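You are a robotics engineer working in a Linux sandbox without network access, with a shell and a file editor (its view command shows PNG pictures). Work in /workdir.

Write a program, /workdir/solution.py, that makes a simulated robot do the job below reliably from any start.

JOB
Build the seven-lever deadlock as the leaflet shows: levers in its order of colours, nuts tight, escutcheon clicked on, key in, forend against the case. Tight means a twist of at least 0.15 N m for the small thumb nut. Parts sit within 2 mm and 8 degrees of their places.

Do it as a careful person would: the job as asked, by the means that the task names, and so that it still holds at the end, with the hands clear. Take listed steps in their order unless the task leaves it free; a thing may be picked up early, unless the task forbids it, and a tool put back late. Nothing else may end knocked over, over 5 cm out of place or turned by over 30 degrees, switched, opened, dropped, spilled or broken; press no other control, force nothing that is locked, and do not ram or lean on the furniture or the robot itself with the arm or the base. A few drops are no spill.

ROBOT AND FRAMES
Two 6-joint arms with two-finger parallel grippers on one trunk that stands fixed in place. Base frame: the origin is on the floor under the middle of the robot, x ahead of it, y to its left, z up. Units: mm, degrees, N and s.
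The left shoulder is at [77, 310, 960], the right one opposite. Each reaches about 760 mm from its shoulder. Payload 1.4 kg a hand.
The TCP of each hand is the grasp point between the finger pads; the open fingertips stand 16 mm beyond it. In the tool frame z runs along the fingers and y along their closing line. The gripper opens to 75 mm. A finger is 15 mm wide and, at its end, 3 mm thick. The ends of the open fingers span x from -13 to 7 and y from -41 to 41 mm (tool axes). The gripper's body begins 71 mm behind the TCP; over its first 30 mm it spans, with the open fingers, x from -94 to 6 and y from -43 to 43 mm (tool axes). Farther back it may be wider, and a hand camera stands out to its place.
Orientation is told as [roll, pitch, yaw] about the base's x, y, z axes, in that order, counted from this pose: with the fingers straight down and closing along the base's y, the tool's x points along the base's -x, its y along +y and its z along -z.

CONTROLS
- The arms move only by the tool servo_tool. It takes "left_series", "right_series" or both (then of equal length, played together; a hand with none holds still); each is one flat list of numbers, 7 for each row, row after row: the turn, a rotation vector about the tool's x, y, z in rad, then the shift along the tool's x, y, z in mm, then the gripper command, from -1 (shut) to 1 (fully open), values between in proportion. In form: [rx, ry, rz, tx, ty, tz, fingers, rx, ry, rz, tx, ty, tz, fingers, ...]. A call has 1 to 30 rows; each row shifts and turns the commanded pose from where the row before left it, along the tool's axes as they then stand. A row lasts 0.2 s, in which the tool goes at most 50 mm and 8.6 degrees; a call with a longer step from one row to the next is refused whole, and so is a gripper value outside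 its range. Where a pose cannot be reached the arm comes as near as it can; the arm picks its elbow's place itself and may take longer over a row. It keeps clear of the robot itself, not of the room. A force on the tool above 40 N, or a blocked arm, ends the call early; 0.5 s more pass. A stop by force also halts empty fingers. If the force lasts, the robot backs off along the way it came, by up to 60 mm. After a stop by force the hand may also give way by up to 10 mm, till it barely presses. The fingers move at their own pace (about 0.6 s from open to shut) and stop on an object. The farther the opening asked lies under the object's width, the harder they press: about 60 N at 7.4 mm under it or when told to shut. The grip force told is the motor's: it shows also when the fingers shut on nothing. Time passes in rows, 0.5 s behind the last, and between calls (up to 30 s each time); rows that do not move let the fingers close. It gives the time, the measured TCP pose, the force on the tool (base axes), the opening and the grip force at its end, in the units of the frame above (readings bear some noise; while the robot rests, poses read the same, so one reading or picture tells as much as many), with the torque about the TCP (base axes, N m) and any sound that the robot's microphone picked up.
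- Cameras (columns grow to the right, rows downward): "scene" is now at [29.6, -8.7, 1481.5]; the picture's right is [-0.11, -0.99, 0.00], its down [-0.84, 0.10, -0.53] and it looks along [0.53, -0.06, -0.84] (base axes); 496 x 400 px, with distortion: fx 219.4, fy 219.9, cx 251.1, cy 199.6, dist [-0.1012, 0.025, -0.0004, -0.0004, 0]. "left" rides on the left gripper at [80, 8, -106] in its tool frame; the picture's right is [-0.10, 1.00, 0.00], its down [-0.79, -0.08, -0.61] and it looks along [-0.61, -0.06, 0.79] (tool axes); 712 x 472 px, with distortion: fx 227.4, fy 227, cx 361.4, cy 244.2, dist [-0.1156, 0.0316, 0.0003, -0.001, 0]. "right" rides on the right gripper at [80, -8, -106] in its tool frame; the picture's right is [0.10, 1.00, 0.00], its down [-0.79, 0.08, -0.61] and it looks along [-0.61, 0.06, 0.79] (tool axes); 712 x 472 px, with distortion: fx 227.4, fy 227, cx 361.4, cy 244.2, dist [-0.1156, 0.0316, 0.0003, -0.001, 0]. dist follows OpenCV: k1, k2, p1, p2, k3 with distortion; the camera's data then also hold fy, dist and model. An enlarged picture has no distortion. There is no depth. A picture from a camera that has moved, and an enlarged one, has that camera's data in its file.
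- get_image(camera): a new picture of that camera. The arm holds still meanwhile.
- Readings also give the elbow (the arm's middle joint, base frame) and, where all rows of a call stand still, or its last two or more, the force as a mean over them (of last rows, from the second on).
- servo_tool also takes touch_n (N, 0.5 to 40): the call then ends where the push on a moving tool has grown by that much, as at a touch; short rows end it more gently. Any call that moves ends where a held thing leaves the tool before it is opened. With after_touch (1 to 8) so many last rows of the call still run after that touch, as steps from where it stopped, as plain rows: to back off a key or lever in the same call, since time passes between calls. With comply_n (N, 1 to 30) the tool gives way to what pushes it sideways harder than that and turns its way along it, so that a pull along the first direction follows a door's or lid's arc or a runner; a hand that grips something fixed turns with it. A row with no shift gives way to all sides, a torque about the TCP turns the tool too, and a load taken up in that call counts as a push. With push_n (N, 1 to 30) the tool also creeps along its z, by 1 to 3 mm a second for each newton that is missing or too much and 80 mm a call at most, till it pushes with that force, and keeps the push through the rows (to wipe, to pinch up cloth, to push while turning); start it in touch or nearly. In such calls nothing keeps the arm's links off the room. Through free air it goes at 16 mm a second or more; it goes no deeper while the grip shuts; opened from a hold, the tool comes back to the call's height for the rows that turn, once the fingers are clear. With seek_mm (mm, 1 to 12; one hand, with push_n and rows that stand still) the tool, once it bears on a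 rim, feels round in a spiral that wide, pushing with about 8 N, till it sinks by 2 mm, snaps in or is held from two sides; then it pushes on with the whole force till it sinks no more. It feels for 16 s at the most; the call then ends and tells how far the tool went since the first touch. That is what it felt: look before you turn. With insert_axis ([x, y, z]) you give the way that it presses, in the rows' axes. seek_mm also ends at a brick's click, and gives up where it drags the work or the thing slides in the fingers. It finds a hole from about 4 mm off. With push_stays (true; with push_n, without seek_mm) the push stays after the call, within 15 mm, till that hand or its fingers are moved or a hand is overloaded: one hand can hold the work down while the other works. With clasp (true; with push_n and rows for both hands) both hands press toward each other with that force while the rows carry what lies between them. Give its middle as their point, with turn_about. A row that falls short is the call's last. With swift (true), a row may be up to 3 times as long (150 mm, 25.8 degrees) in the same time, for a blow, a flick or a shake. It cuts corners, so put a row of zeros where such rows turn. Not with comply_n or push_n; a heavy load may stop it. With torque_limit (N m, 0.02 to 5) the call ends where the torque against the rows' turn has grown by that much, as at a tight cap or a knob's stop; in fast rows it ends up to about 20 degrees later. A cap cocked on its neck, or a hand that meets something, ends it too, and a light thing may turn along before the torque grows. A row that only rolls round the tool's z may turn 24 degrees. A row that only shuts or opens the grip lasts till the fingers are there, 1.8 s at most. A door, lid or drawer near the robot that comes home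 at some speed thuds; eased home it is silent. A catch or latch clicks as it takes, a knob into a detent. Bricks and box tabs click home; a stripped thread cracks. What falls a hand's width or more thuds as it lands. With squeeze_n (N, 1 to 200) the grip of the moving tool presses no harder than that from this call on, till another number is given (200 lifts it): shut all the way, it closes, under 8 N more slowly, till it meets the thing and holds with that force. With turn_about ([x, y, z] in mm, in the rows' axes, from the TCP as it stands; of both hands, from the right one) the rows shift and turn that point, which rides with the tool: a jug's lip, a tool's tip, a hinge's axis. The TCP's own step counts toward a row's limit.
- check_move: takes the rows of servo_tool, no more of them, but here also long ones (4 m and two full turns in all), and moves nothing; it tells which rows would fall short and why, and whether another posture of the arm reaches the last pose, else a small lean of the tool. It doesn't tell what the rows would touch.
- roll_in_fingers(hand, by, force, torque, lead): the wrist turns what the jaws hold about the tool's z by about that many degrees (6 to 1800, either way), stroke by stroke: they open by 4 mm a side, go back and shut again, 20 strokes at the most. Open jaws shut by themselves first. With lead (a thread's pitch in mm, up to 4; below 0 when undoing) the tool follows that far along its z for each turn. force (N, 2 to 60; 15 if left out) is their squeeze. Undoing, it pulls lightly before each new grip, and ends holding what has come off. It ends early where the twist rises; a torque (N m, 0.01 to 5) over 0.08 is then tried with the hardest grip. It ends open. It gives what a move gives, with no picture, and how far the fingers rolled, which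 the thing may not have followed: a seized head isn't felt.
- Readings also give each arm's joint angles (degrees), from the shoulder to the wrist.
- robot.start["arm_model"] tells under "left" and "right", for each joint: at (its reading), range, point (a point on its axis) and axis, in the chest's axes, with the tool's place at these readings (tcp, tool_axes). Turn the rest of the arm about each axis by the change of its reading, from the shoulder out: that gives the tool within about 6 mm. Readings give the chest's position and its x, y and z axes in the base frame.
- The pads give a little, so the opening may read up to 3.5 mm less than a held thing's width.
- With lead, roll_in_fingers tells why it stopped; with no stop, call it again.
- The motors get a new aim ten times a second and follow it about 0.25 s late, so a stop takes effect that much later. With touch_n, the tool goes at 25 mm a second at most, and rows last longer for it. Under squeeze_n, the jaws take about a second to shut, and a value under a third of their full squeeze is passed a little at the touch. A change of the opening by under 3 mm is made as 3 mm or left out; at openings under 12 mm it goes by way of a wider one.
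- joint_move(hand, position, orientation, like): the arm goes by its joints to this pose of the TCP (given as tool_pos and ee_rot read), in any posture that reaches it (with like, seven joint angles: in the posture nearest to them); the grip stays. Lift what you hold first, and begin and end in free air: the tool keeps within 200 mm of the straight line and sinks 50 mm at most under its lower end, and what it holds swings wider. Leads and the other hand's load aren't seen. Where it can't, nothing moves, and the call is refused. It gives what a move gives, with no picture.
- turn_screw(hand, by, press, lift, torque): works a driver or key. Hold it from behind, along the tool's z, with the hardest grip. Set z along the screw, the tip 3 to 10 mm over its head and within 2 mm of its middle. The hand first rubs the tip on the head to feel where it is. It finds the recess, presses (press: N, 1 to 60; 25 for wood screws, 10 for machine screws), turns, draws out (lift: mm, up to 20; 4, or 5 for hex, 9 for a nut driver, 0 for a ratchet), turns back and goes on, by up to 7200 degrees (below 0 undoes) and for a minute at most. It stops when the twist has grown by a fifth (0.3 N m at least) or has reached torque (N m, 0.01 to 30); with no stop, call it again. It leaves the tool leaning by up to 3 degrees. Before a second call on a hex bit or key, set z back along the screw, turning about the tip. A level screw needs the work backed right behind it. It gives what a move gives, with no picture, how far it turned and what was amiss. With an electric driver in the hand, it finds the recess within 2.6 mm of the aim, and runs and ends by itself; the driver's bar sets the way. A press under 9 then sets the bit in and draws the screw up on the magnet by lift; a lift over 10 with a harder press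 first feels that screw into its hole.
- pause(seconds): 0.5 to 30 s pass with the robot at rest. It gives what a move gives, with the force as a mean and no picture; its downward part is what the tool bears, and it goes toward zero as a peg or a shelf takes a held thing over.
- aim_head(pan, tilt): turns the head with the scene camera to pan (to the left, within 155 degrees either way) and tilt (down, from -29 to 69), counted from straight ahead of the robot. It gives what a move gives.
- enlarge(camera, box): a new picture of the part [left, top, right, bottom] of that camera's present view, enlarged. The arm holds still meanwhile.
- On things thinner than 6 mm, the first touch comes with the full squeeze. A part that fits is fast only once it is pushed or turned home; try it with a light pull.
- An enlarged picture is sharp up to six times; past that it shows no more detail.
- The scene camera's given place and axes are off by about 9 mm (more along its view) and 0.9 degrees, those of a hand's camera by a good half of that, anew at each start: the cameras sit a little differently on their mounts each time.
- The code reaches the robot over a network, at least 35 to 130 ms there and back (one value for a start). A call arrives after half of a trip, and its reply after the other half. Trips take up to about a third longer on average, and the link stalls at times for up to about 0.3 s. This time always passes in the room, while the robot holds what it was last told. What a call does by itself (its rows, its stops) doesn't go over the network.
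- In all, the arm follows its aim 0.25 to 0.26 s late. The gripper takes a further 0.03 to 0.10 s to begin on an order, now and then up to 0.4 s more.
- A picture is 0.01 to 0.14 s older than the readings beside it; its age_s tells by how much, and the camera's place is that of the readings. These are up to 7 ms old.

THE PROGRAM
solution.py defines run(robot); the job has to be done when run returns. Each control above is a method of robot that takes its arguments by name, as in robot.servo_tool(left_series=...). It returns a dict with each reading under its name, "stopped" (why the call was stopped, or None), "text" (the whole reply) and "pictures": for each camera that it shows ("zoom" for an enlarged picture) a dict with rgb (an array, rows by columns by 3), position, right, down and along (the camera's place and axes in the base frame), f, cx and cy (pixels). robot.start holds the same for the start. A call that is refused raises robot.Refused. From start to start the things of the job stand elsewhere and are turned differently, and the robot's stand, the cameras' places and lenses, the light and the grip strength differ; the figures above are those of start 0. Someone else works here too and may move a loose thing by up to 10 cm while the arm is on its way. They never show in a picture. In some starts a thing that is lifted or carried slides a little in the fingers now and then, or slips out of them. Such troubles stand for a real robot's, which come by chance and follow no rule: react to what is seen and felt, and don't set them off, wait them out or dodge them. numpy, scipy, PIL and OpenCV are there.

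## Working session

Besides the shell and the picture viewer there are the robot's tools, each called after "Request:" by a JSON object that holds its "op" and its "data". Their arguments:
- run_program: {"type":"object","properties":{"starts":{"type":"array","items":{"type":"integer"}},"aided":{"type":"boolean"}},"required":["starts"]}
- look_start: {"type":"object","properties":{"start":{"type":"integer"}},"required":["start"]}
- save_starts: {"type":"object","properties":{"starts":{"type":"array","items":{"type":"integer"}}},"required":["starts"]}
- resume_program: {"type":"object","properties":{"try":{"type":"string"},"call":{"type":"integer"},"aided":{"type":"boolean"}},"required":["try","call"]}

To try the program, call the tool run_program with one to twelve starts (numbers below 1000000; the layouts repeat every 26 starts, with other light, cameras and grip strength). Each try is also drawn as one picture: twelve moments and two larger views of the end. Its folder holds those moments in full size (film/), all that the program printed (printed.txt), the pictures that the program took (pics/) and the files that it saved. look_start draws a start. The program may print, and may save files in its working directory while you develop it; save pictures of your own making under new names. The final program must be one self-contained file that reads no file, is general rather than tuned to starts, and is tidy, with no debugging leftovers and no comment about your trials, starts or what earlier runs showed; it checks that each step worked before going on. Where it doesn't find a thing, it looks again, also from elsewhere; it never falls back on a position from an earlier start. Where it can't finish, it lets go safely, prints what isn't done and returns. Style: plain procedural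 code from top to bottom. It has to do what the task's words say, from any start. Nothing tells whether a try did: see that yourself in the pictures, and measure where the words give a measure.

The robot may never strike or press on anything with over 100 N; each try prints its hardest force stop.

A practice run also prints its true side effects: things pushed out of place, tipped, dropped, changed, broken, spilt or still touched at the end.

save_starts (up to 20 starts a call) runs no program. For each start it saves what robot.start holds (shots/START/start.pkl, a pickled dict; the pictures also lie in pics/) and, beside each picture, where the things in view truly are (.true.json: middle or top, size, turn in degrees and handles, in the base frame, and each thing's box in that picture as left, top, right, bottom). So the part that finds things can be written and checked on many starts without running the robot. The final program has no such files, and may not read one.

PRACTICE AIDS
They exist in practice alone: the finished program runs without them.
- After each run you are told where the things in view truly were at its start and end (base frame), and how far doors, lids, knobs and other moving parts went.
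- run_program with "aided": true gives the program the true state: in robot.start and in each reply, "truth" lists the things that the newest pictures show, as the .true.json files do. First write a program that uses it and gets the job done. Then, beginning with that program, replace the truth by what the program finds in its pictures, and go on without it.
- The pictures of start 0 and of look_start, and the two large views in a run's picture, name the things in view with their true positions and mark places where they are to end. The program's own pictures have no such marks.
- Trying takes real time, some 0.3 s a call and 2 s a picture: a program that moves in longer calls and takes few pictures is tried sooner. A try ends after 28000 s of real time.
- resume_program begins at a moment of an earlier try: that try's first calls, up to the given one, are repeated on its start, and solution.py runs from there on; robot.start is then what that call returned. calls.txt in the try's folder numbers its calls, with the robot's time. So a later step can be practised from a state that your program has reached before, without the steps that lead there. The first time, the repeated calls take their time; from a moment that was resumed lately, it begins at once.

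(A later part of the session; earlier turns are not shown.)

Request:
{"op": "run_program", "data": {"starts": [163,164,165,166,167,168,169,170,171,172,175,176]}}

```text
start 163: the program ran to its end; ended at 1881 s after 755 calls; force stops 0; side effects: none; picture: runs/079_start163/film.png
truly, at the start (base frame, mm): deadlock slide middle [266.0, -10.0, 751.0], turned 110.0 degrees; key guide middle [240.0, -375.0, 751.0], turned 112.0 degrees; deadlock lever middle [306.0, 253.0, 759.0], turned -171.0 degrees; deadlock lever middle [414.0, 186.0, 759.0], turned -156.0 degrees; deadlock lever middle [292.0, 368.0, 759.0], turned -172.0 degrees; deadlock lever middle [466.0, 82.0, 759.0], turned -151.0 degrees; deadlock lever middle [314.0, 195.0, 759.0], turned -176.0 degrees; deadlock lever middle [299.0, 310.0, 759.0], turned -172.0 degrees; deadlock lever middle [440.0, 134.0, 759.0], turned -151.0 degrees; deadlock cover middle [452.0, -110.0, 760.0], turned -63.0 degrees; deadlock key middle [474.0, -254.0, 781.0], turned -98.0 degrees; deadlock forend middle [600.0, -300.0, 763.0], turned -114.0 degrees; small thumb nut middle [317.0, -330.0, 745.0], turned -15.0 degrees; small thumb nut middle [391.0, -389.0, 745.0], turned 3.0 degrees; keyhole escutcheon middle [311.0, -185.0, 746.0], turned 106.0 degrees; short lever rest middle [440.0, 134.0, 749.0], turned -63.0 degrees
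truly, at the end (base frame, mm): deadlock slide middle [395.0, -18.0, 776.0], turned -90.0 degrees; key guide middle [370.0, -1.0, 776.0], turned -90.0 degrees; deadlock lever middle [395.0, 4.0, 770.0], turned -90.0 degrees; deadlock lever middle [395.0, 4.0, 783.0], turned -90.0 degrees; deadlock lever middle [395.0, 4.0, 775.0], turned -90.0 degrees; deadlock lever middle [395.0, 4.0, 786.0], turned -90.0 degrees; deadlock lever middle [395.0, 4.0, 780.0], turned -90.0 degrees; deadlock lever middle [395.0, 4.0, 773.0], turned -90.0 degrees; deadlock lever middle [395.0, 4.0, 778.0], turned -90.0 degrees; deadlock cover middle [385.0, -5.0, 790.0], turned -90.0 degrees; deadlock key middle [374.0, -1.0, 800.0], turned -90.0 degrees; deadlock forend middle [385.0, -57.0, 775.0], turned -90.0 degrees; small thumb nut middle [368.0, 34.0, 798.0], turned -69.0 degrees; small thumb nut middle [369.0, -41.0, 798.0], turned -88.0 degrees; keyhole escutcheon middle [370.0, -1.0, 794.0], turned -89.0 degrees; long lever rest middle [303.0, 282.0, 749.0], turned -83.0 degrees
The deadlock is built.

start 164: the program ran to its end; ended at 1698 s after 681 calls; force stops 0; side effects: none; picture: runs/079_start164/film.png
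truly, at the start (base frame, mm): deadlock slide middle [337.0, -119.0, 751.0], turned -170.0 degrees; key guide middle [579.0, -257.0, 751.0], turned -39.0 degrees; deadlock lever middle [304.0, 192.0, 759.0], turned 169.0 degrees; deadlock lever middle [452.0, 331.0, 759.0], turned -175.0 degrees; deadlock lever middle [330.0, 305.0, 759.0], turned 168.0 degrees; deadlock lever middle [469.0, 216.0, 759.0], turned -170.0 degrees; deadlock lever middle [291.0, 136.0, 759.0], turned 164.0 degrees; deadlock lever middle [317.0, 249.0, 759.0], turned 168.0 degrees; deadlock lever middle [461.0, 273.0, 759.0], turned -170.0 degrees; deadlock cover middle [463.0, -60.0, 760.0], turned -80.0 degrees; deadlock key middle [588.0, -83.0, 781.0], turned -71.0 degrees; deadlock forend middle [671.0, -296.0, 763.0], turned -112.0 degrees; small thumb nut middle [501.0, -304.0, 745.0], turned 143.0 degrees; small thumb nut middle [531.0, -398.0, 745.0], turned 9.0 degrees; keyhole escutcheon middle [392.0, -290.0, 746.0], turned -118.0 degrees; long lever rest middle [310.0, 221.0, 749.0], turned -103.0 degrees
truly, at the end (base frame, mm): deadlock slide middle [495.0, 31.0, 776.0], turned -90.0 degrees; key guide middle [470.0, 49.0, 776.0], turned -90.0 degrees; deadlock lever middle [495.0, 54.0, 770.0], turned -90.0 degrees; deadlock lever middle [495.0, 54.0, 783.0], turned -91.0 degrees; deadlock lever middle [495.0, 54.0, 775.0], turned -91.0 degrees; deadlock lever middle [495.0, 54.0, 786.0], turned -91.0 degrees; deadlock lever middle [495.0, 54.0, 780.0], turned -91.0 degrees; deadlock lever middle [495.0, 54.0, 773.0], turned -90.0 degrees; deadlock lever middle [495.0, 54.0, 778.0], turned -91.0 degrees; deadlock cover middle [485.0, 45.0, 790.0], turned -90.0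 degrees; deadlock key middle [474.0, 49.0, 800.0], turned -90.0 degrees; deadlock forend middle [484.0, -7.0, 774.0], turned -90.0 degrees; small thumb nut middle [469.0, 9.0, 798.0], turned -151.0 degrees; small thumb nut middle [468.0, 84.0, 798.0], turned 51.0 degrees; keyhole escutcheon middle [470.0, 49.0, 794.0], turned -90.0 degrees; latch plate middle [385.0, -611.0, 760.0], turned 3.0 degrees
The deadlock is built.

start 165: the program ran to its end; ended at 1754 s after 729 calls; force stops 0; side effects: none; picture: runs/079_start165/film.png
truly, at the start (base frame, mm): deadlock slide middle [319.0, -170.0, 751.0], turned -66.0 degrees; key guide middle [523.0, -289.0, 751.0], turned -171.0 degrees; deadlock lever middle [366.0, 157.0, 759.0], turned -153.0 degrees; deadlock lever middle [519.0, 290.0, 759.0], turned 174.0 degrees; deadlock lever middle [318.0, 263.0, 759.0], turned -154.0 degrees; deadlock lever middle [514.0, 174.0, 759.0], turned 179.0 degrees; deadlock lever middle [390.0, 104.0, 759.0], turned -158.0 degrees; deadlock lever middle [342.0, 210.0, 759.0], turned -154.0 degrees; deadlock lever middle [517.0, 232.0, 759.0], turned 179.0 degrees; deadlock cover middle [437.0, -159.0, 760.0], turned -103.0 degrees; deadlock key middle [567.0, -145.0, 781.0], turned -116.0 degrees; deadlock forend middle [528.0, -374.0, 763.0], turned -70.0 degrees; small thumb nut middle [300.0, -310.0, 745.0], turned -30.0 degrees; small thumb nut middle [413.0, -416.0, 745.0], turned 143.0 degrees; keyhole escutcheon middle [601.0, -262.0, 746.0], turned 58.0 degrees; cover rest middle [437.0, -159.0, 749.0], turned -103.0 degrees
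truly, at the end (base frame, mm): deadlock slide middle [495.0, -19.0, 776.0], turned -90.0 degrees; key guide middle [470.0, -1.0, 776.0], turned -90.0 degrees; deadlock lever middle [495.0, 4.0, 770.0], turned -90.0 degrees; deadlock lever middle [495.0, 4.0, 783.0], turned -90.0 degrees; deadlock lever middle [495.0, 4.0, 775.0], turned -90.0 degrees; deadlock lever middle [495.0, 4.0, 786.0], turned -90.0 degrees; deadlock lever middle [496.0, 4.0, 780.0], turned -89.0 degrees; deadlock lever middle [495.0, 4.0, 773.0], turned -90.0 degrees; deadlock lever middle [496.0, 4.0, 778.0], turned -89.0 degrees; deadlock cover middle [485.0, -5.0, 790.0], turned -90.0 degrees; deadlock key middle [474.0, -1.0, 800.0], turned -90.0 degrees; deadlock forend middle [485.0, -57.0, 774.0], turned -90.0 degrees; small thumb nut middle [469.0, -41.0, 798.0], turned -141.0 degrees; small thumb nut middle [468.0, 34.0, 798.0], turned 149.0 degrees; keyhole escutcheon middle [470.0, -1.0, 794.0], turned -89.0 degrees; latch plate middle [385.0, -661.0, 760.0], turned 3.0 degrees
The deadlock is built.

start 166: the program ran to its end; ended at 1586 s after 698 calls; force stops 0; side effects: none; picture: runs/079_start166/film.png
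truly, at the start (base frame, mm): deadlock slide middle [630.0, -89.0, 751.0], turned -11.0 degrees; key guide middle [343.0, -339.0, 751.0], turned -175.0 degrees; deadlock lever middle [372.0, 134.0, 759.0], turned 170.0 degrees; deadlock lever middle [569.0, 229.0, 759.0], turned -152.0 degrees; deadlock lever middle [396.0, 247.0, 759.0], turned 169.0 degrees; deadlock lever middle [629.0, 130.0, 759.0], turned -147.0 degrees; deadlock lever middle [361.0, 77.0, 759.0], turned 165.0 degrees; deadlock lever middle [384.0, 190.0, 759.0], turned 169.0 degrees; deadlock lever middle [599.0, 179.0, 759.0], turned -147.0 degrees; deadlock cover middle [413.0, -200.0, 760.0], turned -89.0 degrees; deadlock key middle [638.0, -208.0, 781.0], turned -95.0 degrees; deadlock forend middle [637.0, -283.0, 763.0], turned -90.0 degrees; small thumb nut middle [542.0, -186.0, 745.0], turned -176.0 degrees; small thumb nut middle [439.0, -474.0, 745.0], turned 37.0 degrees; keyhole escutcheon middle [528.0, -267.0, 746.0], turned -78.0 degrees; long lever rest middle [378.0, 162.0, 749.0], turned -102.0 degrees
truly, at the end (base frame, mm): deadlock slide middle [545.0, -18.0, 776.0], turned -90.0 degrees; key guide middle [520.0, -1.0, 776.0], turned -90.0 degrees; deadlock lever middle [545.0, 4.0, 770.0], turned -89.0 degrees; deadlock lever middle [545.0, 4.0, 783.0], turned -90.0 degrees; deadlock lever middle [545.0, 4.0, 775.0], turned -89.0 degrees; deadlock lever middle [545.0, 4.0, 778.0], turned -90.0 degrees; deadlock lever middle [545.0, 4.0, 780.0], turned -90.0 degrees; deadlock lever middle [545.0, 4.0, 773.0], turned -89.0 degrees; deadlock lever middle [545.0, 4.0, 786.0], turned -90.0 degrees; deadlock cover middle [534.0, -5.0, 790.0], turned -90.0 degrees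; deadlock key middle [523.0, -1.0, 800.0], turned -90.0 degrees; deadlock forend middle [534.0, -57.0, 774.0], turned -90.0 degrees; small thumb nut middle [519.0, -41.0, 798.0], turned 159.0 degrees; small thumb nut middle [518.0, 34.0, 798.0], turned 166.0 degrees; keyhole escutcheon middle [519.0, -1.0, 794.0], turned -90.0 degrees; latch plate middle [435.0, -661.0, 760.0], turned 3.0 degrees
The deadlock is built.

start 167: the program ran to its end; ended at 1873 s after 749 calls; force stops 0; side effects: none; picture: runs/079_start167/film.png
truly, at the start (base frame, mm): deadlock slide middle [267.0, -150.0, 751.0], turned -170.0 degrees; key guide middle [239.0, -441.0, 751.0], turned -116.0 degrees; deadlock lever middle [196.0, 157.0, 759.0], turned 176.0 degrees; deadlock lever middle [400.0, 192.0, 759.0], turned -157.0 degrees; deadlock lever middle [208.0, 272.0, 759.0], turned 175.0 degrees; deadlock lever middle [451.0, 87.0, 759.0], turned -152.0 degrees; deadlock lever middle [190.0, 99.0, 759.0], turned 171.0 degrees; deadlock lever middle [202.0, 214.0, 759.0], turned 175.0 degrees; deadlock lever middle [426.0, 139.0, 759.0], turned -152.0 degrees; deadlock cover middle [362.0, -249.0, 760.0], turned -102.0 degrees; deadlock key middle [470.0, -228.0, 781.0], turned -80.0 degrees; deadlock forend middle [459.0, -403.0, 763.0], turned -104.0 degrees; small thumb nut middle [286.0, -374.0, 745.0], turned 47.0 degrees; small thumb nut middle [235.0, -362.0, 745.0], turned -161.0 degrees; keyhole escutcheon middle [484.0, -296.0, 746.0], turned 171.0 degrees; cover rest middle [362.0, -249.0, 749.0], turned -102.0 degrees
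truly, at the end (base frame, mm): deadlock slide middle [395.0, -68.0, 776.0], turned -90.0 degrees; key guide middle [370.0, -51.0, 776.0], turned -90.0 degrees; deadlock lever middle [395.0, -46.0, 770.0], turned -89.0 degrees; deadlock lever middle [396.0, -46.0, 783.0], turned -88.0 degrees; deadlock lever middle [395.0, -46.0, 775.0], turned -89.0 degrees; deadlock lever middle [395.0, -46.0, 778.0], turned -90.0 degrees; deadlock lever middle [395.0, -46.0, 780.0], turned -91.0 degrees; deadlock lever middle [395.0, -46.0, 773.0], turned -90.0 degrees; deadlock lever middle [395.0, -46.0, 786.0], turned -90.0 degrees; deadlock cover middle [385.0, -55.0, 790.0], turned -90.0 degrees; deadlock key middle [374.0, -52.0, 800.0], turned -90.0 degrees; deadlock forend middle [385.0, -107.0, 775.0], turned -90.0 degrees; small thumb nut middle [368.0, -16.0, 798.0], turned -45.0 degrees; small thumb nut middle [369.0, -91.0, 798.0], turned 92.0 degrees; keyhole escutcheon middle [370.0, -51.0, 794.0], turned -91.0 degrees; long lever rest middle [201.0, 192.0, 749.0], turned -95.0 degrees
The lever slipped out of the fingers.
The deadlock is built.

start 168: the program ran to its end; ended at 1679 s after 675 calls; force stops 0; side effects: none; picture: runs/079_start168/film.png
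truly, at the start (base frame, mm): deadlock slide middle [339.0, 10.0, 751.0], turned -9.0 degrees; key guide middle [411.0, -116.0, 751.0], turned 145.0 degrees; deadlock lever middle [338.0, 283.0, 759.0], turned 165.0 degrees; deadlock lever middle [461.0, 329.0, 759.0], turned -172.0 degrees; deadlock lever middle [372.0, 394.0, 759.0], turned 164.0 degrees; deadlock lever middle [484.0, 215.0, 759.0], turned -167.0 degrees; deadlock lever middle [321.0, 227.0, 759.0], turned 160.0 degrees; deadlock lever middle [355.0, 338.0, 759.0], turned 164.0 degrees; deadlock lever middle [473.0, 272.0, 759.0], turned -167.0 degrees; deadlock cover middle [482.0, -126.0, 760.0], turned -94.0 degrees; deadlock key middle [566.0, -155.0, 781.0], turned -83.0 degrees; deadlock forend middle [684.0, -161.0, 763.0], turned -102.0 degrees; small thumb nut middle [358.0, -213.0, 745.0], turned -24.0 degrees; small thumb nut middle [530.0, -231.0, 745.0], turned 37.0 degrees; keyhole escutcheon middle [583.0, -243.0, 746.0], turned 175.0 degrees; latch plate middle [385.0, -611.0, 760.0], turned 3.0 degrees
truly, at the end (base frame, mm): deadlock slide middle [495.0, 31.0, 776.0], turned -90.0 degrees; key guide middle [470.0, 49.0, 776.0], turned -90.0 degrees; deadlock lever middle [495.0, 54.0, 770.0], turned -89.0 degrees; deadlock lever middle [495.0, 54.0, 783.0], turned -90.0 degrees; deadlock lever middle [495.0, 54.0, 775.0], turned -90.0 degrees; deadlock lever middle [495.0, 54.0, 778.0], turned -90.0 degrees; deadlock lever middle [495.0, 54.0, 780.0], turned -90.0 degrees; deadlock lever middle [495.0, 54.0, 773.0], turned -89.0 degrees; deadlock lever middle [495.0, 54.0, 786.0], turned -90.0 degrees; deadlock cover middle [485.0, 45.0, 790.0], turned -90.0 degrees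; deadlock key middle [473.0, 49.0, 800.0], turned -90.0 degrees; deadlock forend middle [485.0, -7.0, 774.0], turned -90.0 degrees; small thumb nut middle [469.0, 9.0, 798.0], turned 123.0 degrees; small thumb nut middle [468.0, 84.0, 798.0], turned 80.0 degrees; keyhole escutcheon middle [470.0, 49.0, 794.0], turned -91.0 degrees; long lever rest middle [347.0, 311.0, 749.0], turned -107.0 degrees
The deadlock is built.

start 169: the program ran to its end; ended at 1634 s after 665 calls; force stops 0; side effects: none; picture: runs/079_start169/film.png
truly, at the start (base frame, mm): deadlock slide middle [325.0, -180.0, 751.0], turned 2.0 degrees; key guide middle [501.0, -45.0, 751.0], turned 162.0 degrees; deadlock lever middle [349.0, 211.0, 759.0], turned 179.0 degrees; deadlock lever middle [463.0, 364.0, 759.0], turned 176.0 degrees; deadlock lever middle [356.0, 327.0, 759.0], turned 178.0 degrees; deadlock lever middle [461.0, 248.0, 759.0], turned -179.0 degrees; deadlock lever middle [345.0, 154.0, 759.0], turned 174.0 degrees; deadlock lever middle [352.0, 269.0, 759.0], turned 178.0 degrees; deadlock lever middle [462.0, 306.0, 759.0], turned -179.0 degrees; deadlock cover middle [345.0, -63.0, 760.0], turned -92.0 degrees; deadlock forend middle [698.0, -250.0, 763.0], turned -126.0 degrees; small thumb nut middle [421.0, -257.0, 745.0], turned 45.0 degrees; small thumb nut middle [535.0, -431.0, 745.0], turned 79.0 degrees; keyhole escutcheon middle [568.0, -233.0, 746.0], turned 176.0 degrees; long lever rest middle [350.0, 240.0, 749.0], turned -93.0 degrees; latch plate middle [385.0, -611.0, 760.0], turned 3.0 degrees
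truly, at the end (base frame, mm): deadlock slide middle [495.0, 31.0, 776.0], turned -90.0 degrees; key guide middle [470.0, 49.0, 776.0], turned -90.0 degrees; deadlock lever middle [496.0, 54.0, 770.0], turned -89.0 degrees; deadlock lever middle [495.0, 54.0, 783.0], turned -90.0 degrees; deadlock lever middle [495.0, 54.0, 775.0], turned -90.0 degrees; deadlock lever middle [496.0, 54.0, 778.0], turned -88.0 degrees; deadlock lever middle [495.0, 54.0, 780.0], turned -90.0 degrees; deadlock lever middle [496.0, 54.0, 773.0], turned -88.0 degrees; deadlock lever middle [495.0, 54.0, 786.0], turned -91.0 degrees; deadlock cover middle [485.0, 45.0, 790.0], turned -90.0 degrees; deadlock key middle [473.0, 49.0, 800.0], turned -90.0 degrees; deadlock forend middle [485.0, -7.0, 775.0], turned -90.0 degrees; small thumb nut middle [469.0, 9.0, 798.0], turned -41.0 degrees; small thumb nut middle [468.0, 84.0, 798.0], turned -130.0 degrees; keyhole escutcheon middle [470.0, 49.0, 794.0], turned -90.0 degrees; latch plate middle [385.0, -611.0, 760.0], turned 3.0 degrees
The deadlock is built.

start 170: the program ran to its end; ended at 1624 s after 663 calls; force stops 0; side effects: none; picture: runs/079_start170/film.png
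truly, at the start (base frame, mm): deadlock slide middle [416.0, -117.0, 751.0], turned -82.0 degrees; key guide middle [338.0, -15.0, 751.0], turned -57.0 degrees; deadlock lever middle [407.0, 122.0, 759.0], turned -174.0 degrees; deadlock lever middle [504.0, 236.0, 759.0], turned 178.0 degrees; deadlock lever middle [399.0, 238.0, 759.0], turned -175.0 degrees; deadlock lever middle [505.0, 120.0, 759.0], turned -177.0 degrees; deadlock lever middle [411.0, 65.0, 759.0], turned -179.0 degrees; deadlock lever middle [403.0, 180.0, 759.0], turned -175.0 degrees; deadlock lever middle [504.0, 178.0, 759.0], turned -177.0 degrees; deadlock cover middle [475.0, -240.0, 760.0], turned -90.0 degrees; deadlock key middle [554.0, -247.0, 781.0], turned -94.0 degrees; deadlock forend middle [574.0, -421.0, 763.0], turned -88.0 degrees; small thumb nut middle [346.0, -300.0, 745.0], turned -103.0 degrees; small thumb nut middle [493.0, -456.0, 745.0], turned -90.0 degrees; keyhole escutcheon middle [634.0, -287.0, 746.0], turned 159.0 degrees; cover rest middle [475.0, -240.0, 749.0], turned -90.0 degrees
truly, at the end (base frame, mm): deadlock slide middle [495.0, -69.0, 776.0], turned -90.0 degrees; key guide middle [470.0, -51.0, 776.0], turned -90.0 degrees; deadlock lever middle [496.0, -46.0, 770.0], turned -87.0 degrees; deadlock lever middle [495.0, -46.0, 783.0], turned -91.0 degrees; deadlock lever middle [496.0, -46.0, 775.0], turned -89.0 degrees; deadlock lever middle [496.0, -46.0, 778.0], turned -89.0 degrees; deadlock lever middle [496.0, -46.0, 780.0], turned -89.0 degrees; deadlock lever middle [496.0, -46.0, 773.0], turned -87.0 degrees; deadlock lever middle [495.0, -46.0, 786.0], turned -91.0 degrees; deadlock cover middle [485.0, -55.0, 790.0], turned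 -90.0 degrees; deadlock key middle [472.0, -51.0, 800.0], turned -90.0 degrees; deadlock forend middle [485.0, -107.0, 774.0], turned -90.0 degrees; small thumb nut middle [469.0, -91.0, 798.0], turned 167.0 degrees; small thumb nut middle [468.0, -16.0, 798.0], turned -84.0 degrees; keyhole escutcheon middle [470.0, -51.0, 794.0], turned -90.0 degrees; long lever rest middle [405.0, 151.0, 749.0], turned -86.0 degrees
The deadlock is built.

start 171: the program ran to its end; ended at 1718 s after 709 calls; force stops 0; side effects: none; picture: runs/079_start171/film.png
truly, at the start (base frame, mm): deadlock slide middle [495.0, 160.0, 751.0], turned 1.0 degrees; key guide middle [328.0, -59.0, 751.0], turned 154.0 degrees; deadlock lever middle [353.0, 240.0, 759.0], turned -164.0 degrees; deadlock lever middle [500.0, 346.0, 759.0], turned 166.0 degrees; deadlock lever middle [324.0, 353.0, 759.0], turned -165.0 degrees; deadlock lever middle [478.0, 232.0, 759.0], turned 171.0 degrees; deadlock lever middle [367.0, 184.0, 759.0], turned -169.0 degrees; deadlock lever middle [339.0, 297.0, 759.0], turned -165.0 degrees; deadlock lever middle [489.0, 289.0, 759.0], turned 171.0 degrees; deadlock cover middle [412.0, -126.0, 760.0], turned -88.0 degrees; deadlock key middle [572.0, -113.0, 781.0], turned -58.0 degrees; deadlock forend middle [704.0, -266.0, 763.0], turned -52.0 degrees; small thumb nut middle [283.0, -138.0, 745.0], turned -82.0 degrees; small thumb nut middle [468.0, -317.0, 745.0], turned 39.0 degrees; keyhole escutcheon middle [490.0, -141.0, 746.0], turned 120.0 degrees; long lever rest middle [346.0, 268.0, 749.0], turned -76.0 degrees
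truly, at the end (base frame, mm): deadlock slide middle [495.0, 31.0, 776.0], turned -90.0 degrees; key guide middle [470.0, 49.0, 776.0], turned -90.0 degrees; deadlock lever middle [496.0, 54.0, 770.0], turned -89.0 degrees; deadlock lever middle [495.0, 54.0, 783.0], turned -90.0 degrees; deadlock lever middle [495.0, 54.0, 775.0], turned -90.0 degrees; deadlock lever middle [496.0, 54.0, 786.0], turned -89.0 degrees; deadlock lever middle [495.0, 54.0, 780.0], turned -90.0 degrees; deadlock lever middle [495.0, 54.0, 773.0], turned -90.0 degrees; deadlock lever middle [495.0, 54.0, 778.0], turned -90.0 degrees; deadlock cover middle [486.0, 45.0, 790.0], turned -90.0 degrees; deadlock key middle [474.0, 49.0, 800.0], turned -90.0 degrees; deadlock forend middle [484.0, -7.0, 774.0], turned -90.0 degrees; small thumb nut middle [469.0, 9.0, 798.0], turned -119.0 degrees; small thumb nut middle [468.0, 84.0, 798.0], turned 5.0 degrees; keyhole escutcheon middle [471.0, 49.0, 794.0], turned -91.0 degrees; long lever rest middle [346.0, 268.0, 749.0], turned -76.0 degrees
The deadlock is built.

start 172: the program ran to its end; ended at 1819 s after 720 calls; force stops 0; side effects: none; picture: runs/079_start172/film.png
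truly, at the start (base frame, mm): deadlock slide middle [360.0, -338.0, 751.0], turned -154.0 degrees; key guide middle [778.0, -267.0, 751.0], turned 141.0 degrees; deadlock lever middle [353.0, 122.0, 759.0], turned 175.0 degrees; deadlock lever middle [595.0, 286.0, 759.0], turned 144.0 degrees; deadlock lever middle [366.0, 237.0, 759.0], turned 174.0 degrees; deadlock lever middle [532.0, 189.0, 759.0], turned 149.0 degrees; deadlock lever middle [346.0, 64.0, 759.0], turned 170.0 degrees; deadlock lever middle [360.0, 179.0, 759.0], turned 174.0 degrees; deadlock lever middle [563.0, 238.0, 759.0], turned 149.0 degrees; deadlock cover middle [438.0, -215.0, 760.0], turned -94.0 degrees; deadlock key middle [631.0, -170.0, 781.0], turned -68.0 degrees; deadlock forend middle [537.0, -357.0, 763.0], turned -81.0 degrees; small thumb nut middle [322.0, -192.0, 745.0], turned -92.0 degrees; small thumb nut middle [539.0, -448.0, 745.0], turned 116.0 degrees; keyhole escutcheon middle [517.0, -242.0, 746.0], turned -74.0 degrees; cover rest middle [438.0, -215.0, 749.0], turned -94.0 degrees
truly, at the end (base frame, mm): deadlock slide middle [495.0, -19.0, 776.0], turned -90.0 degrees; key guide middle [470.0, -1.0, 776.0], turned -90.0 degrees; deadlock lever middle [495.0, 4.0, 770.0], turned -91.0 degrees; deadlock lever middle [495.0, 4.0, 783.0], turned -90.0 degrees; deadlock lever middle [496.0, 4.0, 775.0], turned -88.0 degrees; deadlock lever middle [495.0, 4.0, 786.0], turned -90.0 degrees; deadlock lever middle [495.0, 4.0, 780.0], turned -90.0 degrees; deadlock lever middle [495.0, 4.0, 773.0], turned -91.0 degrees; deadlock lever middle [495.0, 4.0, 778.0], turned -90.0 degrees; deadlock cover middle [485.0, -5.0, 790.0], turned -90.0 degrees; deadlock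 key middle [474.0, -1.0, 800.0], turned -90.0 degrees; deadlock forend middle [485.0, -57.0, 774.0], turned -90.0 degrees; small thumb nut middle [469.0, -41.0, 798.0], turned 167.0 degrees; small thumb nut middle [468.0, 34.0, 798.0], turned 156.0 degrees; keyhole escutcheon middle [470.0, -1.0, 794.0], turned -90.0 degrees; latch plate middle [385.0, -661.0, 760.0], turned 3.0 degrees
The deadlock is built.

start 175: the program ran to its end; ended at 1585 s after 688 calls; force stops 0; side effects: none; picture: runs/079_start175/film.png
truly, at the start (base frame, mm): deadlock slide middle [651.0, -93.0, 751.0], turned -178.0 degrees; key guide middle [405.0, -66.0, 751.0], turned -180.0 degrees; deadlock lever middle [417.0, 167.0, 759.0], turned -157.0 degrees; deadlock lever middle [560.0, 249.0, 759.0], turned -161.0 degrees; deadlock lever middle [375.0, 275.0, 759.0], turned -158.0 degrees; deadlock lever middle [604.0, 141.0, 759.0], turned -156.0 degrees; deadlock lever middle [438.0, 113.0, 759.0], turned -162.0 degrees; deadlock lever middle [396.0, 221.0, 759.0], turned -158.0 degrees; deadlock lever middle [582.0, 195.0, 759.0], turned -156.0 degrees; deadlock cover middle [507.0, -119.0, 760.0], turned -88.0 degrees; deadlock key middle [660.0, -185.0, 781.0], turned -68.0 degrees; deadlock forend middle [723.0, -335.0, 763.0], turned -64.0 degrees; small thumb nut middle [423.0, -221.0, 745.0], turned -51.0 degrees; small thumb nut middle [472.0, -238.0, 745.0], turned -44.0 degrees; keyhole escutcheon middle [584.0, -239.0, 746.0], turned 116.0 degrees; latch plate middle [435.0, -661.0, 760.0], turned 3.0 degrees
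truly, at the end (base frame, mm): deadlock slide middle [545.0, -19.0, 776.0], turned -90.0 degrees; key guide middle [520.0, -1.0, 776.0], turned -90.0 degrees; deadlock lever middle [546.0, 4.0, 770.0], turned -88.0 degrees; deadlock lever middle [546.0, 4.0, 783.0], turned -89.0 degrees; deadlock lever middle [546.0, 4.0, 775.0], turned -88.0 degrees; deadlock lever middle [545.0, 4.0, 778.0], turned -90.0 degrees; deadlock lever middle [545.0, 4.0, 780.0], turned -90.0 degrees; deadlock lever middle [546.0, 4.0, 773.0], turned -88.0 degrees; deadlock lever middle [545.0, 4.0, 786.0], turned -90.0 degrees; deadlock cover middle [534.0, -5.0, 790.0], turned -90.0 degrees; deadlock key middle [522.0, 0.0, 800.0], turned -90.0 degrees; deadlock forend middle [535.0, -57.0, 774.0], turned -90.0 degrees; small thumb nut middle [518.0, 34.0, 798.0], turned -29.0 degrees; small thumb nut middle [519.0, -41.0, 798.0], turned -58.0 degrees; keyhole escutcheon middle [519.0, -1.0, 794.0], turned -91.0 degrees; latch plate middle [435.0, -661.0, 760.0], turned 3.0 degrees
The deadlock is built.

start 176: the program ran to its end; ended at 1499 s after 617 calls; force stops 0; side effects: none; picture: runs/079_start176/film.png
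truly, at the start (base frame, mm): deadlock slide middle [269.0, -291.0, 751.0], turned 107.0 degrees; key guide middle [394.0, -354.0, 751.0], turned -170.0 degrees; deadlock lever middle [300.0, 33.0, 759.0], turned 164.0 degrees; deadlock lever middle [471.0, 237.0, 759.0], turned -161.0 degrees; deadlock lever middle [337.0, 143.0, 759.0], turned 163.0 degrees; deadlock lever middle [514.0, 129.0, 759.0], turned -156.0 degrees; deadlock lever middle [282.0, -22.0, 759.0], turned 159.0 degrees; deadlock lever middle [319.0, 88.0, 759.0], turned 163.0 degrees; deadlock lever middle [493.0, 183.0, 759.0], turned -156.0 degrees; deadlock cover middle [294.0, -148.0, 760.0], turned -127.0 degrees; deadlock key middle [555.0, -295.0, 781.0], turned -124.0 degrees; deadlock forend middle [620.0, -391.0, 763.0], turned -84.0 degrees; small thumb nut middle [441.0, -167.0, 745.0], turned -149.0 degrees; small thumb nut middle [423.0, -465.0, 745.0], turned -152.0 degrees; keyhole escutcheon middle [388.0, -205.0, 746.0], turned -99.0 degrees; long lever rest middle [309.0, 61.0, 749.0], turned -108.0 degrees
truly, at the end (base frame, mm): deadlock slide middle [445.0, -69.0, 776.0], turned -90.0 degrees; key guide middle [420.0, -51.0, 776.0], turned -90.0 degrees; deadlock lever middle [446.0, -46.0, 770.0], turned -88.0 degrees; deadlock lever middle [445.0, -46.0, 783.0], turned -90.0 degrees; deadlock lever middle [446.0, -46.0, 775.0], turned -89.0 degrees; deadlock lever middle [446.0, -46.0, 778.0], turned -89.0 degrees; deadlock lever middle [445.0, -46.0, 780.0], turned -90.0 degrees; deadlock lever middle [446.0, -46.0, 773.0], turned -89.0 degrees; deadlock lever middle [445.0, -46.0, 786.0], turned -90.0 degrees; deadlock cover middle [435.0, -55.0, 790.0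], turned -90.0 degrees; deadlock key middle [424.0, -50.0, 800.0], turned -90.0 degrees; deadlock forend middle [435.0, -107.0, 774.0], turned -90.0 degrees; small thumb nut middle [419.0, -91.0, 798.0], turned 120.0 degrees; small thumb nut middle [418.0, -16.0, 798.0], turned 133.0 degrees; keyhole escutcheon middle [420.0, -51.0, 794.0], turned -89.0 degrees; latch plate middle [335.0, -711.0, 760.0], turned 3.0 degrees
The deadlock is built.
```

```bash
cd /workdir; cp solution.py dev/final_079.py; mkdir -p dev/bak79; cp dev/{kin,shape,parts,see,act,plan,look,grasp,fit,job}.py dev/bak79/; for s in 139 140 141 142 143 144 146 147 148 149 150; do echo "== $s"; awk '/plan key/{p=1} p&&/plan key|peck|sink|before release|let go|seated key/{print} /seated key/{p=0}' runs/077_start$s/log.txt | cut -c1-150 | awk '/plan/{print;next} /peck/{pk=$0;next} /sink/{if(pk)print pk;pk="";sk=$0;next} {if(sk)print sk;sk="";print}'; done; cat dev/res.sh dev/raw.py; cat dev/stub.py
```

```text
== 139
621 1527s v146 plan key right [-0.0 -3.7 68.7|-114.0 114.0 24.2] 1.19 0.00 21.70 None
638 1564s v149 plan key right [-0.0 -3.7 68.7|-114.0 114.0 24.2] 2.32 0.00 21.70 None
645 1591s v153 plan key right [-0.0 -3.7 68.7|-114.0 114.0 24.2] 1.45 0.00 21.70 None
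661 1638s v160 peck 1 -4.51 [0.2 1.0 30.5|0.3 0.1 0.0]
665 1648s v160 sink 0 2.03 0.03 0.46 (0.50 -0.10 2.30)
665 1648s v160 before release 0 (0.03 0.46)
666 1649s v160 let go -14.48 0.10 12
670 1654s v161 seated key 0.54 0.54 [0.1 -0.1 0.2|-0.2 -0.1 -0.2]
== 140
636 1468s v163 plan key right [-0.0 -4.8 68.3|-109.8 109.8 30.4] 3.14 0.00 21.70 None
656 1519s v170 peck 1 -4.15 [0.2 0.6 30.8|-0.3 -0.0 -0.2]
660 1529s v170 sink 0 4.22 0.37 0.16 (0.30 0.50 3.30)
660 1529s v170 before release 0 (0.37 0.16)
661 1530s v170 let go -20.29 -0.20 12
665 1535s v171 seated key 0.47 0.42 [0.2 0.3 -0.1|2.5 -0.2 0.2]
== 141
718 1866s v180 plan key right [0.0 0.4 68.0|127.3 -127.3 -0.0] 0.00 0.00 21.70 None
734 1901s v187 peck 1 -6.18 [0.8 -0.0 28.8|-0.0 -0.4 -0.4]
738 1911s v187 sink 0 4.11 -0.05 0.54 (0.10 -0.30 2.10)
738 1911s v187 before release 0 (-0.05 0.54)
739 1912s v187 let go -14.79 0.19 12
743 1917s v188 seated key 0.62 0.62 [0.8 -0.4 0.3|-0.3 -0.4 -0.4]
== 142
593 1476s v141 plan key right [-0.0 -3.7 68.7|-114.0 114.0 24.2] 1.12 0.96 21.70 None
612 1518s v150 peck 2 -4.36 [0.5 0.7 30.6|-0.1 -0.1 -0.2]
615 1526s v150 sink 0 11.24 1.18 0.98 (0.10 0.20 0.20)
615 1526s v150 before release 0 (1.18 0.98)
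616 1527s v150 let go -17.06 -0.01 12
620 1532s v151 seated key 0.50 0.50 [0.6 0.0 0.3|0.0 -0.0 -0.0]
== 143
596 1472s v153 plan key right [-0.0 -6.8 67.1|-100.8 100.8 41.8] 9.42 0.00 21.70 None
616 1519s v162 peck 2 -3.32 [0.5 0.0 31.7|0.0 -0.2 -0.1]
621 1530s v162 sink 0 3.26 0.14 1.21 (-1.20 0.50 1.00)
621 1530s v162 before release 0 (0.14 1.21)
622 1531s v162 let go -16.73 0.20 12
626 1536s v163 seated key 0.58 0.58 [-0.4 -0.2 0.3|-0.3 0.2 -0.5]
== 144
575 1391s v143 plan key right [-0.0 -2.5 68.8|-118.1 118.1 17.7] 0.68 0.00 21.70 None
591 1426s v150 peck 1 -6.96 [-0.1 -0.9 28.0|-0.2 -0.2 -0.2]
595 1437s v150 sink 0 1.64 -0.65 0.64 (2.90 0.80 4.80)
595 1437s v150 before release 0 (-0.65 0.64)
596 1438s v150 let go -13.09 0.20 12
600 1442s v151 seated key 0.58 0.58 [0.1 -0.7 -0.3|-0.5 -0.2 -0.5]
== 146
698 1779s v164 plan key right [-0.0 -4.8 68.3|-109.8 109.8 30.4] 2.45 0.00 21.70 None
720 1832s v173 peck 2 -2.90 [0.2 0.3 32.1|0.2 0.1 0.0]
725 1843s v173 sink 0 3.33 0.12 0.45 (0.10 0.80 1.60)
725 1843s v173 before release 0 (0.12 0.45)
726 1844s v173 let go -14.28 0.30 12
730 1849s v174 seated key 0.58 0.58 [0.6 -0.1 0.1|-0.2 -0.3 -0.8]
== 147
661 1624s v185 plan key right [-0.0 -3.7 68.7|-114.0 114.0 24.2] 1.12 0.00 21.70 None
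677 1657s v192 peck 1 -5.00 [-0.4 0.7 30.0|-0.1 -0.4 0.1]
681 1667s v192 sink 0 5.30 0.16 0.62 (0.00 0.00 3.80)
681 1667s v192 before release 0 (0.16 0.62)
682 1668s v192 let go -16.50 0.20 12
686 1673s v193 seated key 0.54 0.54 [0.4 0.2 0.4|0.0 -0.1 0.4]
== 148
677 1703s v148 plan key right [-0.0 -4.8 68.3|-109.8 109.8 30.4] 3.60 0.00 21.70 None
696 1749s v155 peck 1 -5.45 [0.3 -0.1 29.5|0.1 -0.0 0.0]
699 1757s v155 sink 0 10.35 -0.00 0.26 (-3.40 -2.50 0.60)
699 1757s v155 before release 0 (-0.00 0.26)
700 1758s v155 let go -16.87 0.29 12
704 1762s v156 seated key 0.47 0.47 [0.1 0.0 0.0|0.0 -0.1 1.2]
== 149
652 1574s v169 plan key right [-0.0 -5.8 67.8|-105.4 105.4 36.3] 4.76 0.00 21.70 None
668 1610s v176 peck 1 -3.71 [0.4 0.5 31.3|0.0 0.1 0.3]
674 1623s v176 sink 0 3.64 0.65 2.23 (-0.10 -0.10 1.50)
674 1623s v176 before release 0 (0.65 2.23)
675 1624s v176 let go -16.47 0.52 12
679 1629s v177 seated key 0.57 0.57 [0.4 -0.0 0.1|-0.1 -0.4 0.6]
== 150
570 1437s v139 plan key right [-0.0 -2.5 68.8|-118.1 118.1 17.7] 0.68 0.00 21.70 None
587 1478s v146 peck 1 -5.16 [-0.1 -0.2 29.8|0.2 0.0 -0.2]
591 1488s v146 sink 0 4.33 -0.22 0.63 (-0.40 -0.20 2.00)
591 1488s v146 before release 0 (-0.22 0.63)
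592 1489s v146 let go -16.07 0.10 12
596 1494s v147 seated key 0.57 0.57 [0.7 -0.0 0.3|-0.2 -0.2 -0.0]
#!/bin/bash
# res.sh RUN_START call [count]
d=$(ls -d /workdir/runs/*${1/_/_start}*|head -1)
printf "import sys; sys.path.insert(0,'/workdir/dev')\nfrom harness import *\nrun=go_on('$d/cp_$2.pkl',${3:-99})\n" > /workdir/solution.py
import cv2,pickle,numpy as np,glob,sys
# raw.py cols scale RUN_START:id ...
c,k=int(sys.argv[1]),float(sys.argv[2]); ims=[]
for a in sys.argv[3:]:
    r,n=a.split(':'); r=glob.glob(f"/workdir/runs/*{r.replace('_','_start')}")[0]
    v=pickle.load(open(f'{r}/v/{n}.pkl','rb')); im=cv2.imdecode(v['png'],1)[...,::-1]
    im=(255*(im/255.)**.7).astype(np.uint8); im=cv2.resize(im,(int(712*k),int(472*k)),interpolation=cv2.INTER_AREA); cv2.putText(im,a,(4,16),0,.5,(0,255,255),1); ims.append(im)
ims+=[0*ims[0]]*(-len(ims)%c)
cv2.imwrite('/workdir/pics/m.png',np.vstack([np.hstack(ims[i:i+c]) for i in range(0,len(ims),c)]))
import sys; sys.path.insert(0,'/workdir/dev')
from harness import *
run=guard(F.run)
```

```bash
cd /workdir; cat dev/harness.py; for s in 079_start175 079_start170 078_start160; do echo $s; ls runs/$s/pics | grep png | tail -32 | tr '\n' ' '; echo; done
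```

```text
import sys,pickle,time,traceback,os,json; sys.path.insert(0,'/workdir/dev')
import numpy as np, cv2
import full as F
from full import S
np.set_printoptions(precision=1,suppress=True,linewidth=200)
H=dict(calls=0,n=0,view=None,depth=0); LOG=open('log.txt','w'); os.makedirs('v',exist_ok=True); T0=time.time()
def fmt(x):
    if isinstance(x,np.ndarray) and x.shape==(4,4): return f"[{x[0,3]:.1f} {x[1,3]:.1f} {x[2,3]:.1f}|{' '.join(f'{a:.1f}' for a in F.rotvec(x[:3,:3]))}]"
    if isinstance(x,(float,np.floating)): return f'{x:.2f}'
    if hasattr(x,'kind'): return x.kind
    if isinstance(x,(tuple,list)): return '('+' '.join(fmt(a) for a in x[:8])+')'
    if isinstance(x,dict): return '{}'
    return str(x)
def note(*a):
    if a[0]=='ORDER': S.order=list(a[1]); return save('ready')
    if a[0]=='TRACE': return LOG.write(traceback.format_exc())
    if a[0]=='SAVE': return save(a[1])
    print(f"{H['calls']} {S.now['time_s']:.0f}s v{H['n']}",*[fmt(x) for x in a],file=LOG,flush=True)
F.note=note
def overlay(view,shape,T,screens,im,col):
    X,al=F.edge_points(shape,*F.outline(view,shape,T,screens,step=4))
    if not len(X): return
    P,uv,n=F.project_edges(view,T,X,al); off,w=F.nearest_edges(view,uv,n,1.0)
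    for p,ww in zip(uv,w): cv2.circle(im,(int(p[0]*16),int(p[1]*16)),12,col if ww>0.3 else (255,0,0),-1,cv2.LINE_AA,4)
PEND=[]
def flush(keep=0):
    while len(PEND)>keep: flush1(PEND.pop(0))
def flush1(v):
    im=(255*(v['rgb']/255.)**.7).astype(np.uint8)
    fits=v.get('fits',{})
    if v['name']=='scene' and v['size'][0]>1000:
        for t in S.things: overlay(v,t.shape,F.inv(v['pose'])@t.pose if t.kind!='leaflet' else t.seen,None,im,(0,255,255))
    else:
        for k,(sh,T,scr,s) in enumerate(fits.values()):
            overlay(v,sh,T,scr,im,[(0,255,255),(255,255,0),(255,0,255)][k%3]); cv2.putText(im,f'{s:.2f}',(80+50*k,14),0,.5,(255,255,0),1)
    cv2.imwrite(f"v/{v['n']}.jpg",im[...,::-1])
    pickle.dump({**{k:v[k] for k in('f','c','pose','name','hand','opening')},'png':cv2.imencode('.jpg',v['rgb'],[1,97])[1],'fits':[(len(sh['ends']),T,s) for sh,T,scr,s in fits.values()],'held':v['held']},open(f"v/{v['n']}.pkl",'wb'))
def viewer(f):
    def g(*a,**k):
        flush(1); v=f(*a,**k); H['n']+=1; v['n']=H['n']; PEND.append(v); s=v['name']
        v['hand']=F.hand(s) if s!='scene' else None; v['opening']=S.now.get(s+'_opening'); v['held']=S.held and S.held.kind; return v
    return g
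F.look=viewer(F.look); F.top_view=viewer(F.top_view)
_refine=F.refine_in
def refine(sights,shape,T,*a,**k):
    T,s=_refine(sights,shape,T,*a,**k); key=len(shape['ends'])
    for view,C,screens in sights:
        d=view.setdefault('fits',{})
        if key not in d or s>d[key][3]: d[key]=(shape,C@T,screens,s)
    return T,s
F.refine_in=refine
_command=F.command
def command(control,**a):
    H['calls']+=1; r=_command(control,**a)
    ex=[l for l in r['text'].split('\n') if not l.startswith(('left_','right_','chest','head','time','stops so far','stopped in')) and 'allow a turn' not in l and l.strip()]
    if r.get('stopped') or (ex and control not in('enlarge','get_image')): note('!',control,str(r.get('stopped'))[:110],' / '.join(ex)[:300])
    return r
F.command=command
def save(name):
    d={k:v for k,v in vars(S).items() if k!='robot'}; d['now']={k:v for k,v in S.now.items() if k not in('pictures','truth')}
    pickle.dump((d,H['calls'],H['n']),open(f"cp_{H['calls']}.pkl",'wb')); note('CHECKPOINT',name,f'real {time.time()-T0:.0f}')
def load(robot,path):
    d,H['calls'],H['n']=pickle.load(open(path,'rb')); vars(S).update(d); S.robot=robot; S.now.update(robot.start); vars(S).setdefault('watching',None)
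    for a in S.arms.values(): a.aim=np.r_[a.aim,np.zeros(6)][:12]
    for t in S.things:
        if t.kind!='lever': t.shape=F.SHAPES[t.kind]
        vars(t).setdefault('perched',False); vars(t).setdefault('stray',False); vars(t).setdefault('colour',np.log([120.,100,45] if t.kind=='nut' else [159.,158,146])); vars(t).setdefault('home',t.pose)
        if t.stand is not None: t.stand=F.STANDS[t.kind][1]
    if not hasattr(S,'ground'): S.ground=cv2.convexHull(np.float32(np.concatenate([F.corners(F.looks(t),t.pose)[:,:2] for t in S.things]+[s['quads'].reshape(-1,3)[:,:2] for s in S.stands])))
def guard(f):
    def run(robot):
        try: f(robot)
        except Exception: print(traceback.format_exc()[-900:]); LOG.write(traceback.format_exc())
        flush(); LOG.flush()
    return run
GL=[]
_glide=F.glide
def glide(side,goals,free=True,extra=0.0):
    arm=S.arms[side]; q0=F.joints(side); a0=arm.aim.copy(); r=_glide(side,goals,free,extra); q1=F.joints(side)
    with open('glide.txt','a') as f, np.printoptions(precision=2,floatmode='fixed',sign=' '):
        print(H['calls'],side[0],len(goals),'F' if free else 'C','q',q1.round(),'sag',arm.sag.round(1),'err',q1-goals[-1],'lag',arm.aim[:6]-F.read_joints(side),'mm',(F.hand(side)-F.forward(side,goals[-1]))[:3,3].round(1),'f',np.array(S.now[side+'_wrist_force']).round(0),file=f)
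    return r
F.glide=glide
def photo(n=3,sides=('left','right'),dist=60):
    case=F.of_kind('case')[0]
    for side in sides:
        maps=F.height_maps(); opts=F.viewpoints(side,F.apply(case.pose,(0,0,40)),maps,dist); vis=[]
        for _ in range(min(n,len(opts))):
            sp=[min([np.linalg.norm(q-v) for v in vis],default=-abs(q[5])) for q in opts]; vis.append(opts[int(np.argmax(sp))])
            S.arms[side].opening=75; F.travel(side,F.forward(side,vis[-1]),20); F.look_at_lock(side)
def nutyaw(): return [t["yaw"] for t in S.now.get("truth") or [] if "nut" in t["name"] and t["centre"][2] > 780]
F.nutyaw=nutyaw
_plan=F.plan_for
def plan_for(t,fine=False):
    H['plans']=H.get('plans',0)+(not fine)
    if H['plans']>H.get('most',999): raise F.Stuck('plan limit')
    return _plan(t,fine)
F.plan_for=plan_for
_find=F.find_again
def find_again(t):
    S.seek=True; save('lost '+t.kind); S.seek=False; _find(t)
F.find_again=find_again
def drops(chance):
    put=F.put_in; done=set(); rng=np.random.default_rng()
    def put_in(side,t,width):
        if id(t) not in done:
            done.add(id(t))
            if rng.random()<chance.get(t.kind,0):
                way=F.way_over(side,F.hand(side),F.shifted(F.hand_for(t,t.clear+4),(0,0,6)),F.travel.__defaults__[0]); u=rng.random()
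                F.glide(side,way[:max(1,int(u*len(way)))]); note('DROP',t.kind,u,F.held_pose())
                S.held=None; F.set_jaws(side,width+5); F.set_jaws(side,0); S.held=t
                if S.now[side+'_opening']<0.4*width: raise F.Slipped
                note('REGRIPPED'); raise F.Slipped
        return put(side,t,width)
    F.put_in=put_in
def go_on(path,count=99):
    def run(robot):
        H['most']=8*count; load(robot,path); to_do=[t for t in S.order if not t.built][:count]
        try:
            if getattr(S,'seek',False): F.find_again(to_do[0])
            for t in to_do:
                F.install(t)
                if t.kind=='nut': save('nut'); F.tighten(t)
                save(t.kind)
            F.park()
        except F.Stuck as e: F.give_up(e,'rest')
    return guard(run)
079_start175
645_zoom.png 646_zoom.png 648_zoom.png 649_zoom.png 654_zoom.png 657_zoom.png 667_zoom.png 669_zoom.png 678_zoom.png 679_zoom.png 681_zoom.png 682_zoom.png 684_zoom.png 685_zoom.png 687_zoom.png 688_zoom.png 690_zoom.png 691_zoom.png 700_zoom.png 703_zoom.png 715_zoom.png 716_zoom.png 718_zoom.png 719_zoom.png 721_zoom.png 722_zoom.png 724_zoom.png 725_zoom.png 727_zoom.png 728_zoom.png 735_zoom.png 747_zoom.png 
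079_start170
624_zoom.png 625_zoom.png 627_zoom.png 628_zoom.png 630_zoom.png 631_zoom.png 633_zoom.png 634_zoom.png 637_zoom.png 638_zoom.png 640_zoom.png 641_zoom.png 646_zoom.png 649_zoom.png 657_zoom.png 659_zoom.png 666_zoom.png 667_zoom.png 670_zoom.png 671_zoom.png 673_zoom.png 674_zoom.png 682_zoom.png 685_zoom.png 694_zoom.png 695_zoom.png 697_zoom.png 698_zoom.png 700_zoom.png 701_zoom.png 709_zoom.png 720_zoom.png 
078_start160
622_zoom.png 623_zoom.png 625_zoom.png 626_zoom.png 628_zoom.png 629_zoom.png 631_zoom.png 632_zoom.png 634_zoom.png 635_zoom.png 637_zoom.png 638_zoom.png 643_zoom.png 647_zoom.png 655_zoom.png 657_zoom.png 666_zoom.png 667_zoom.png 669_zoom.png 670_zoom.png 672_zoom.png 673_zoom.png 682_zoom.png 686_zoom.png 696_zoom.png 697_zoom.png 699_zoom.png 700_zoom.png 702_zoom.png 703_zoom.png 710_zoom.png 719_zoom.png 
```

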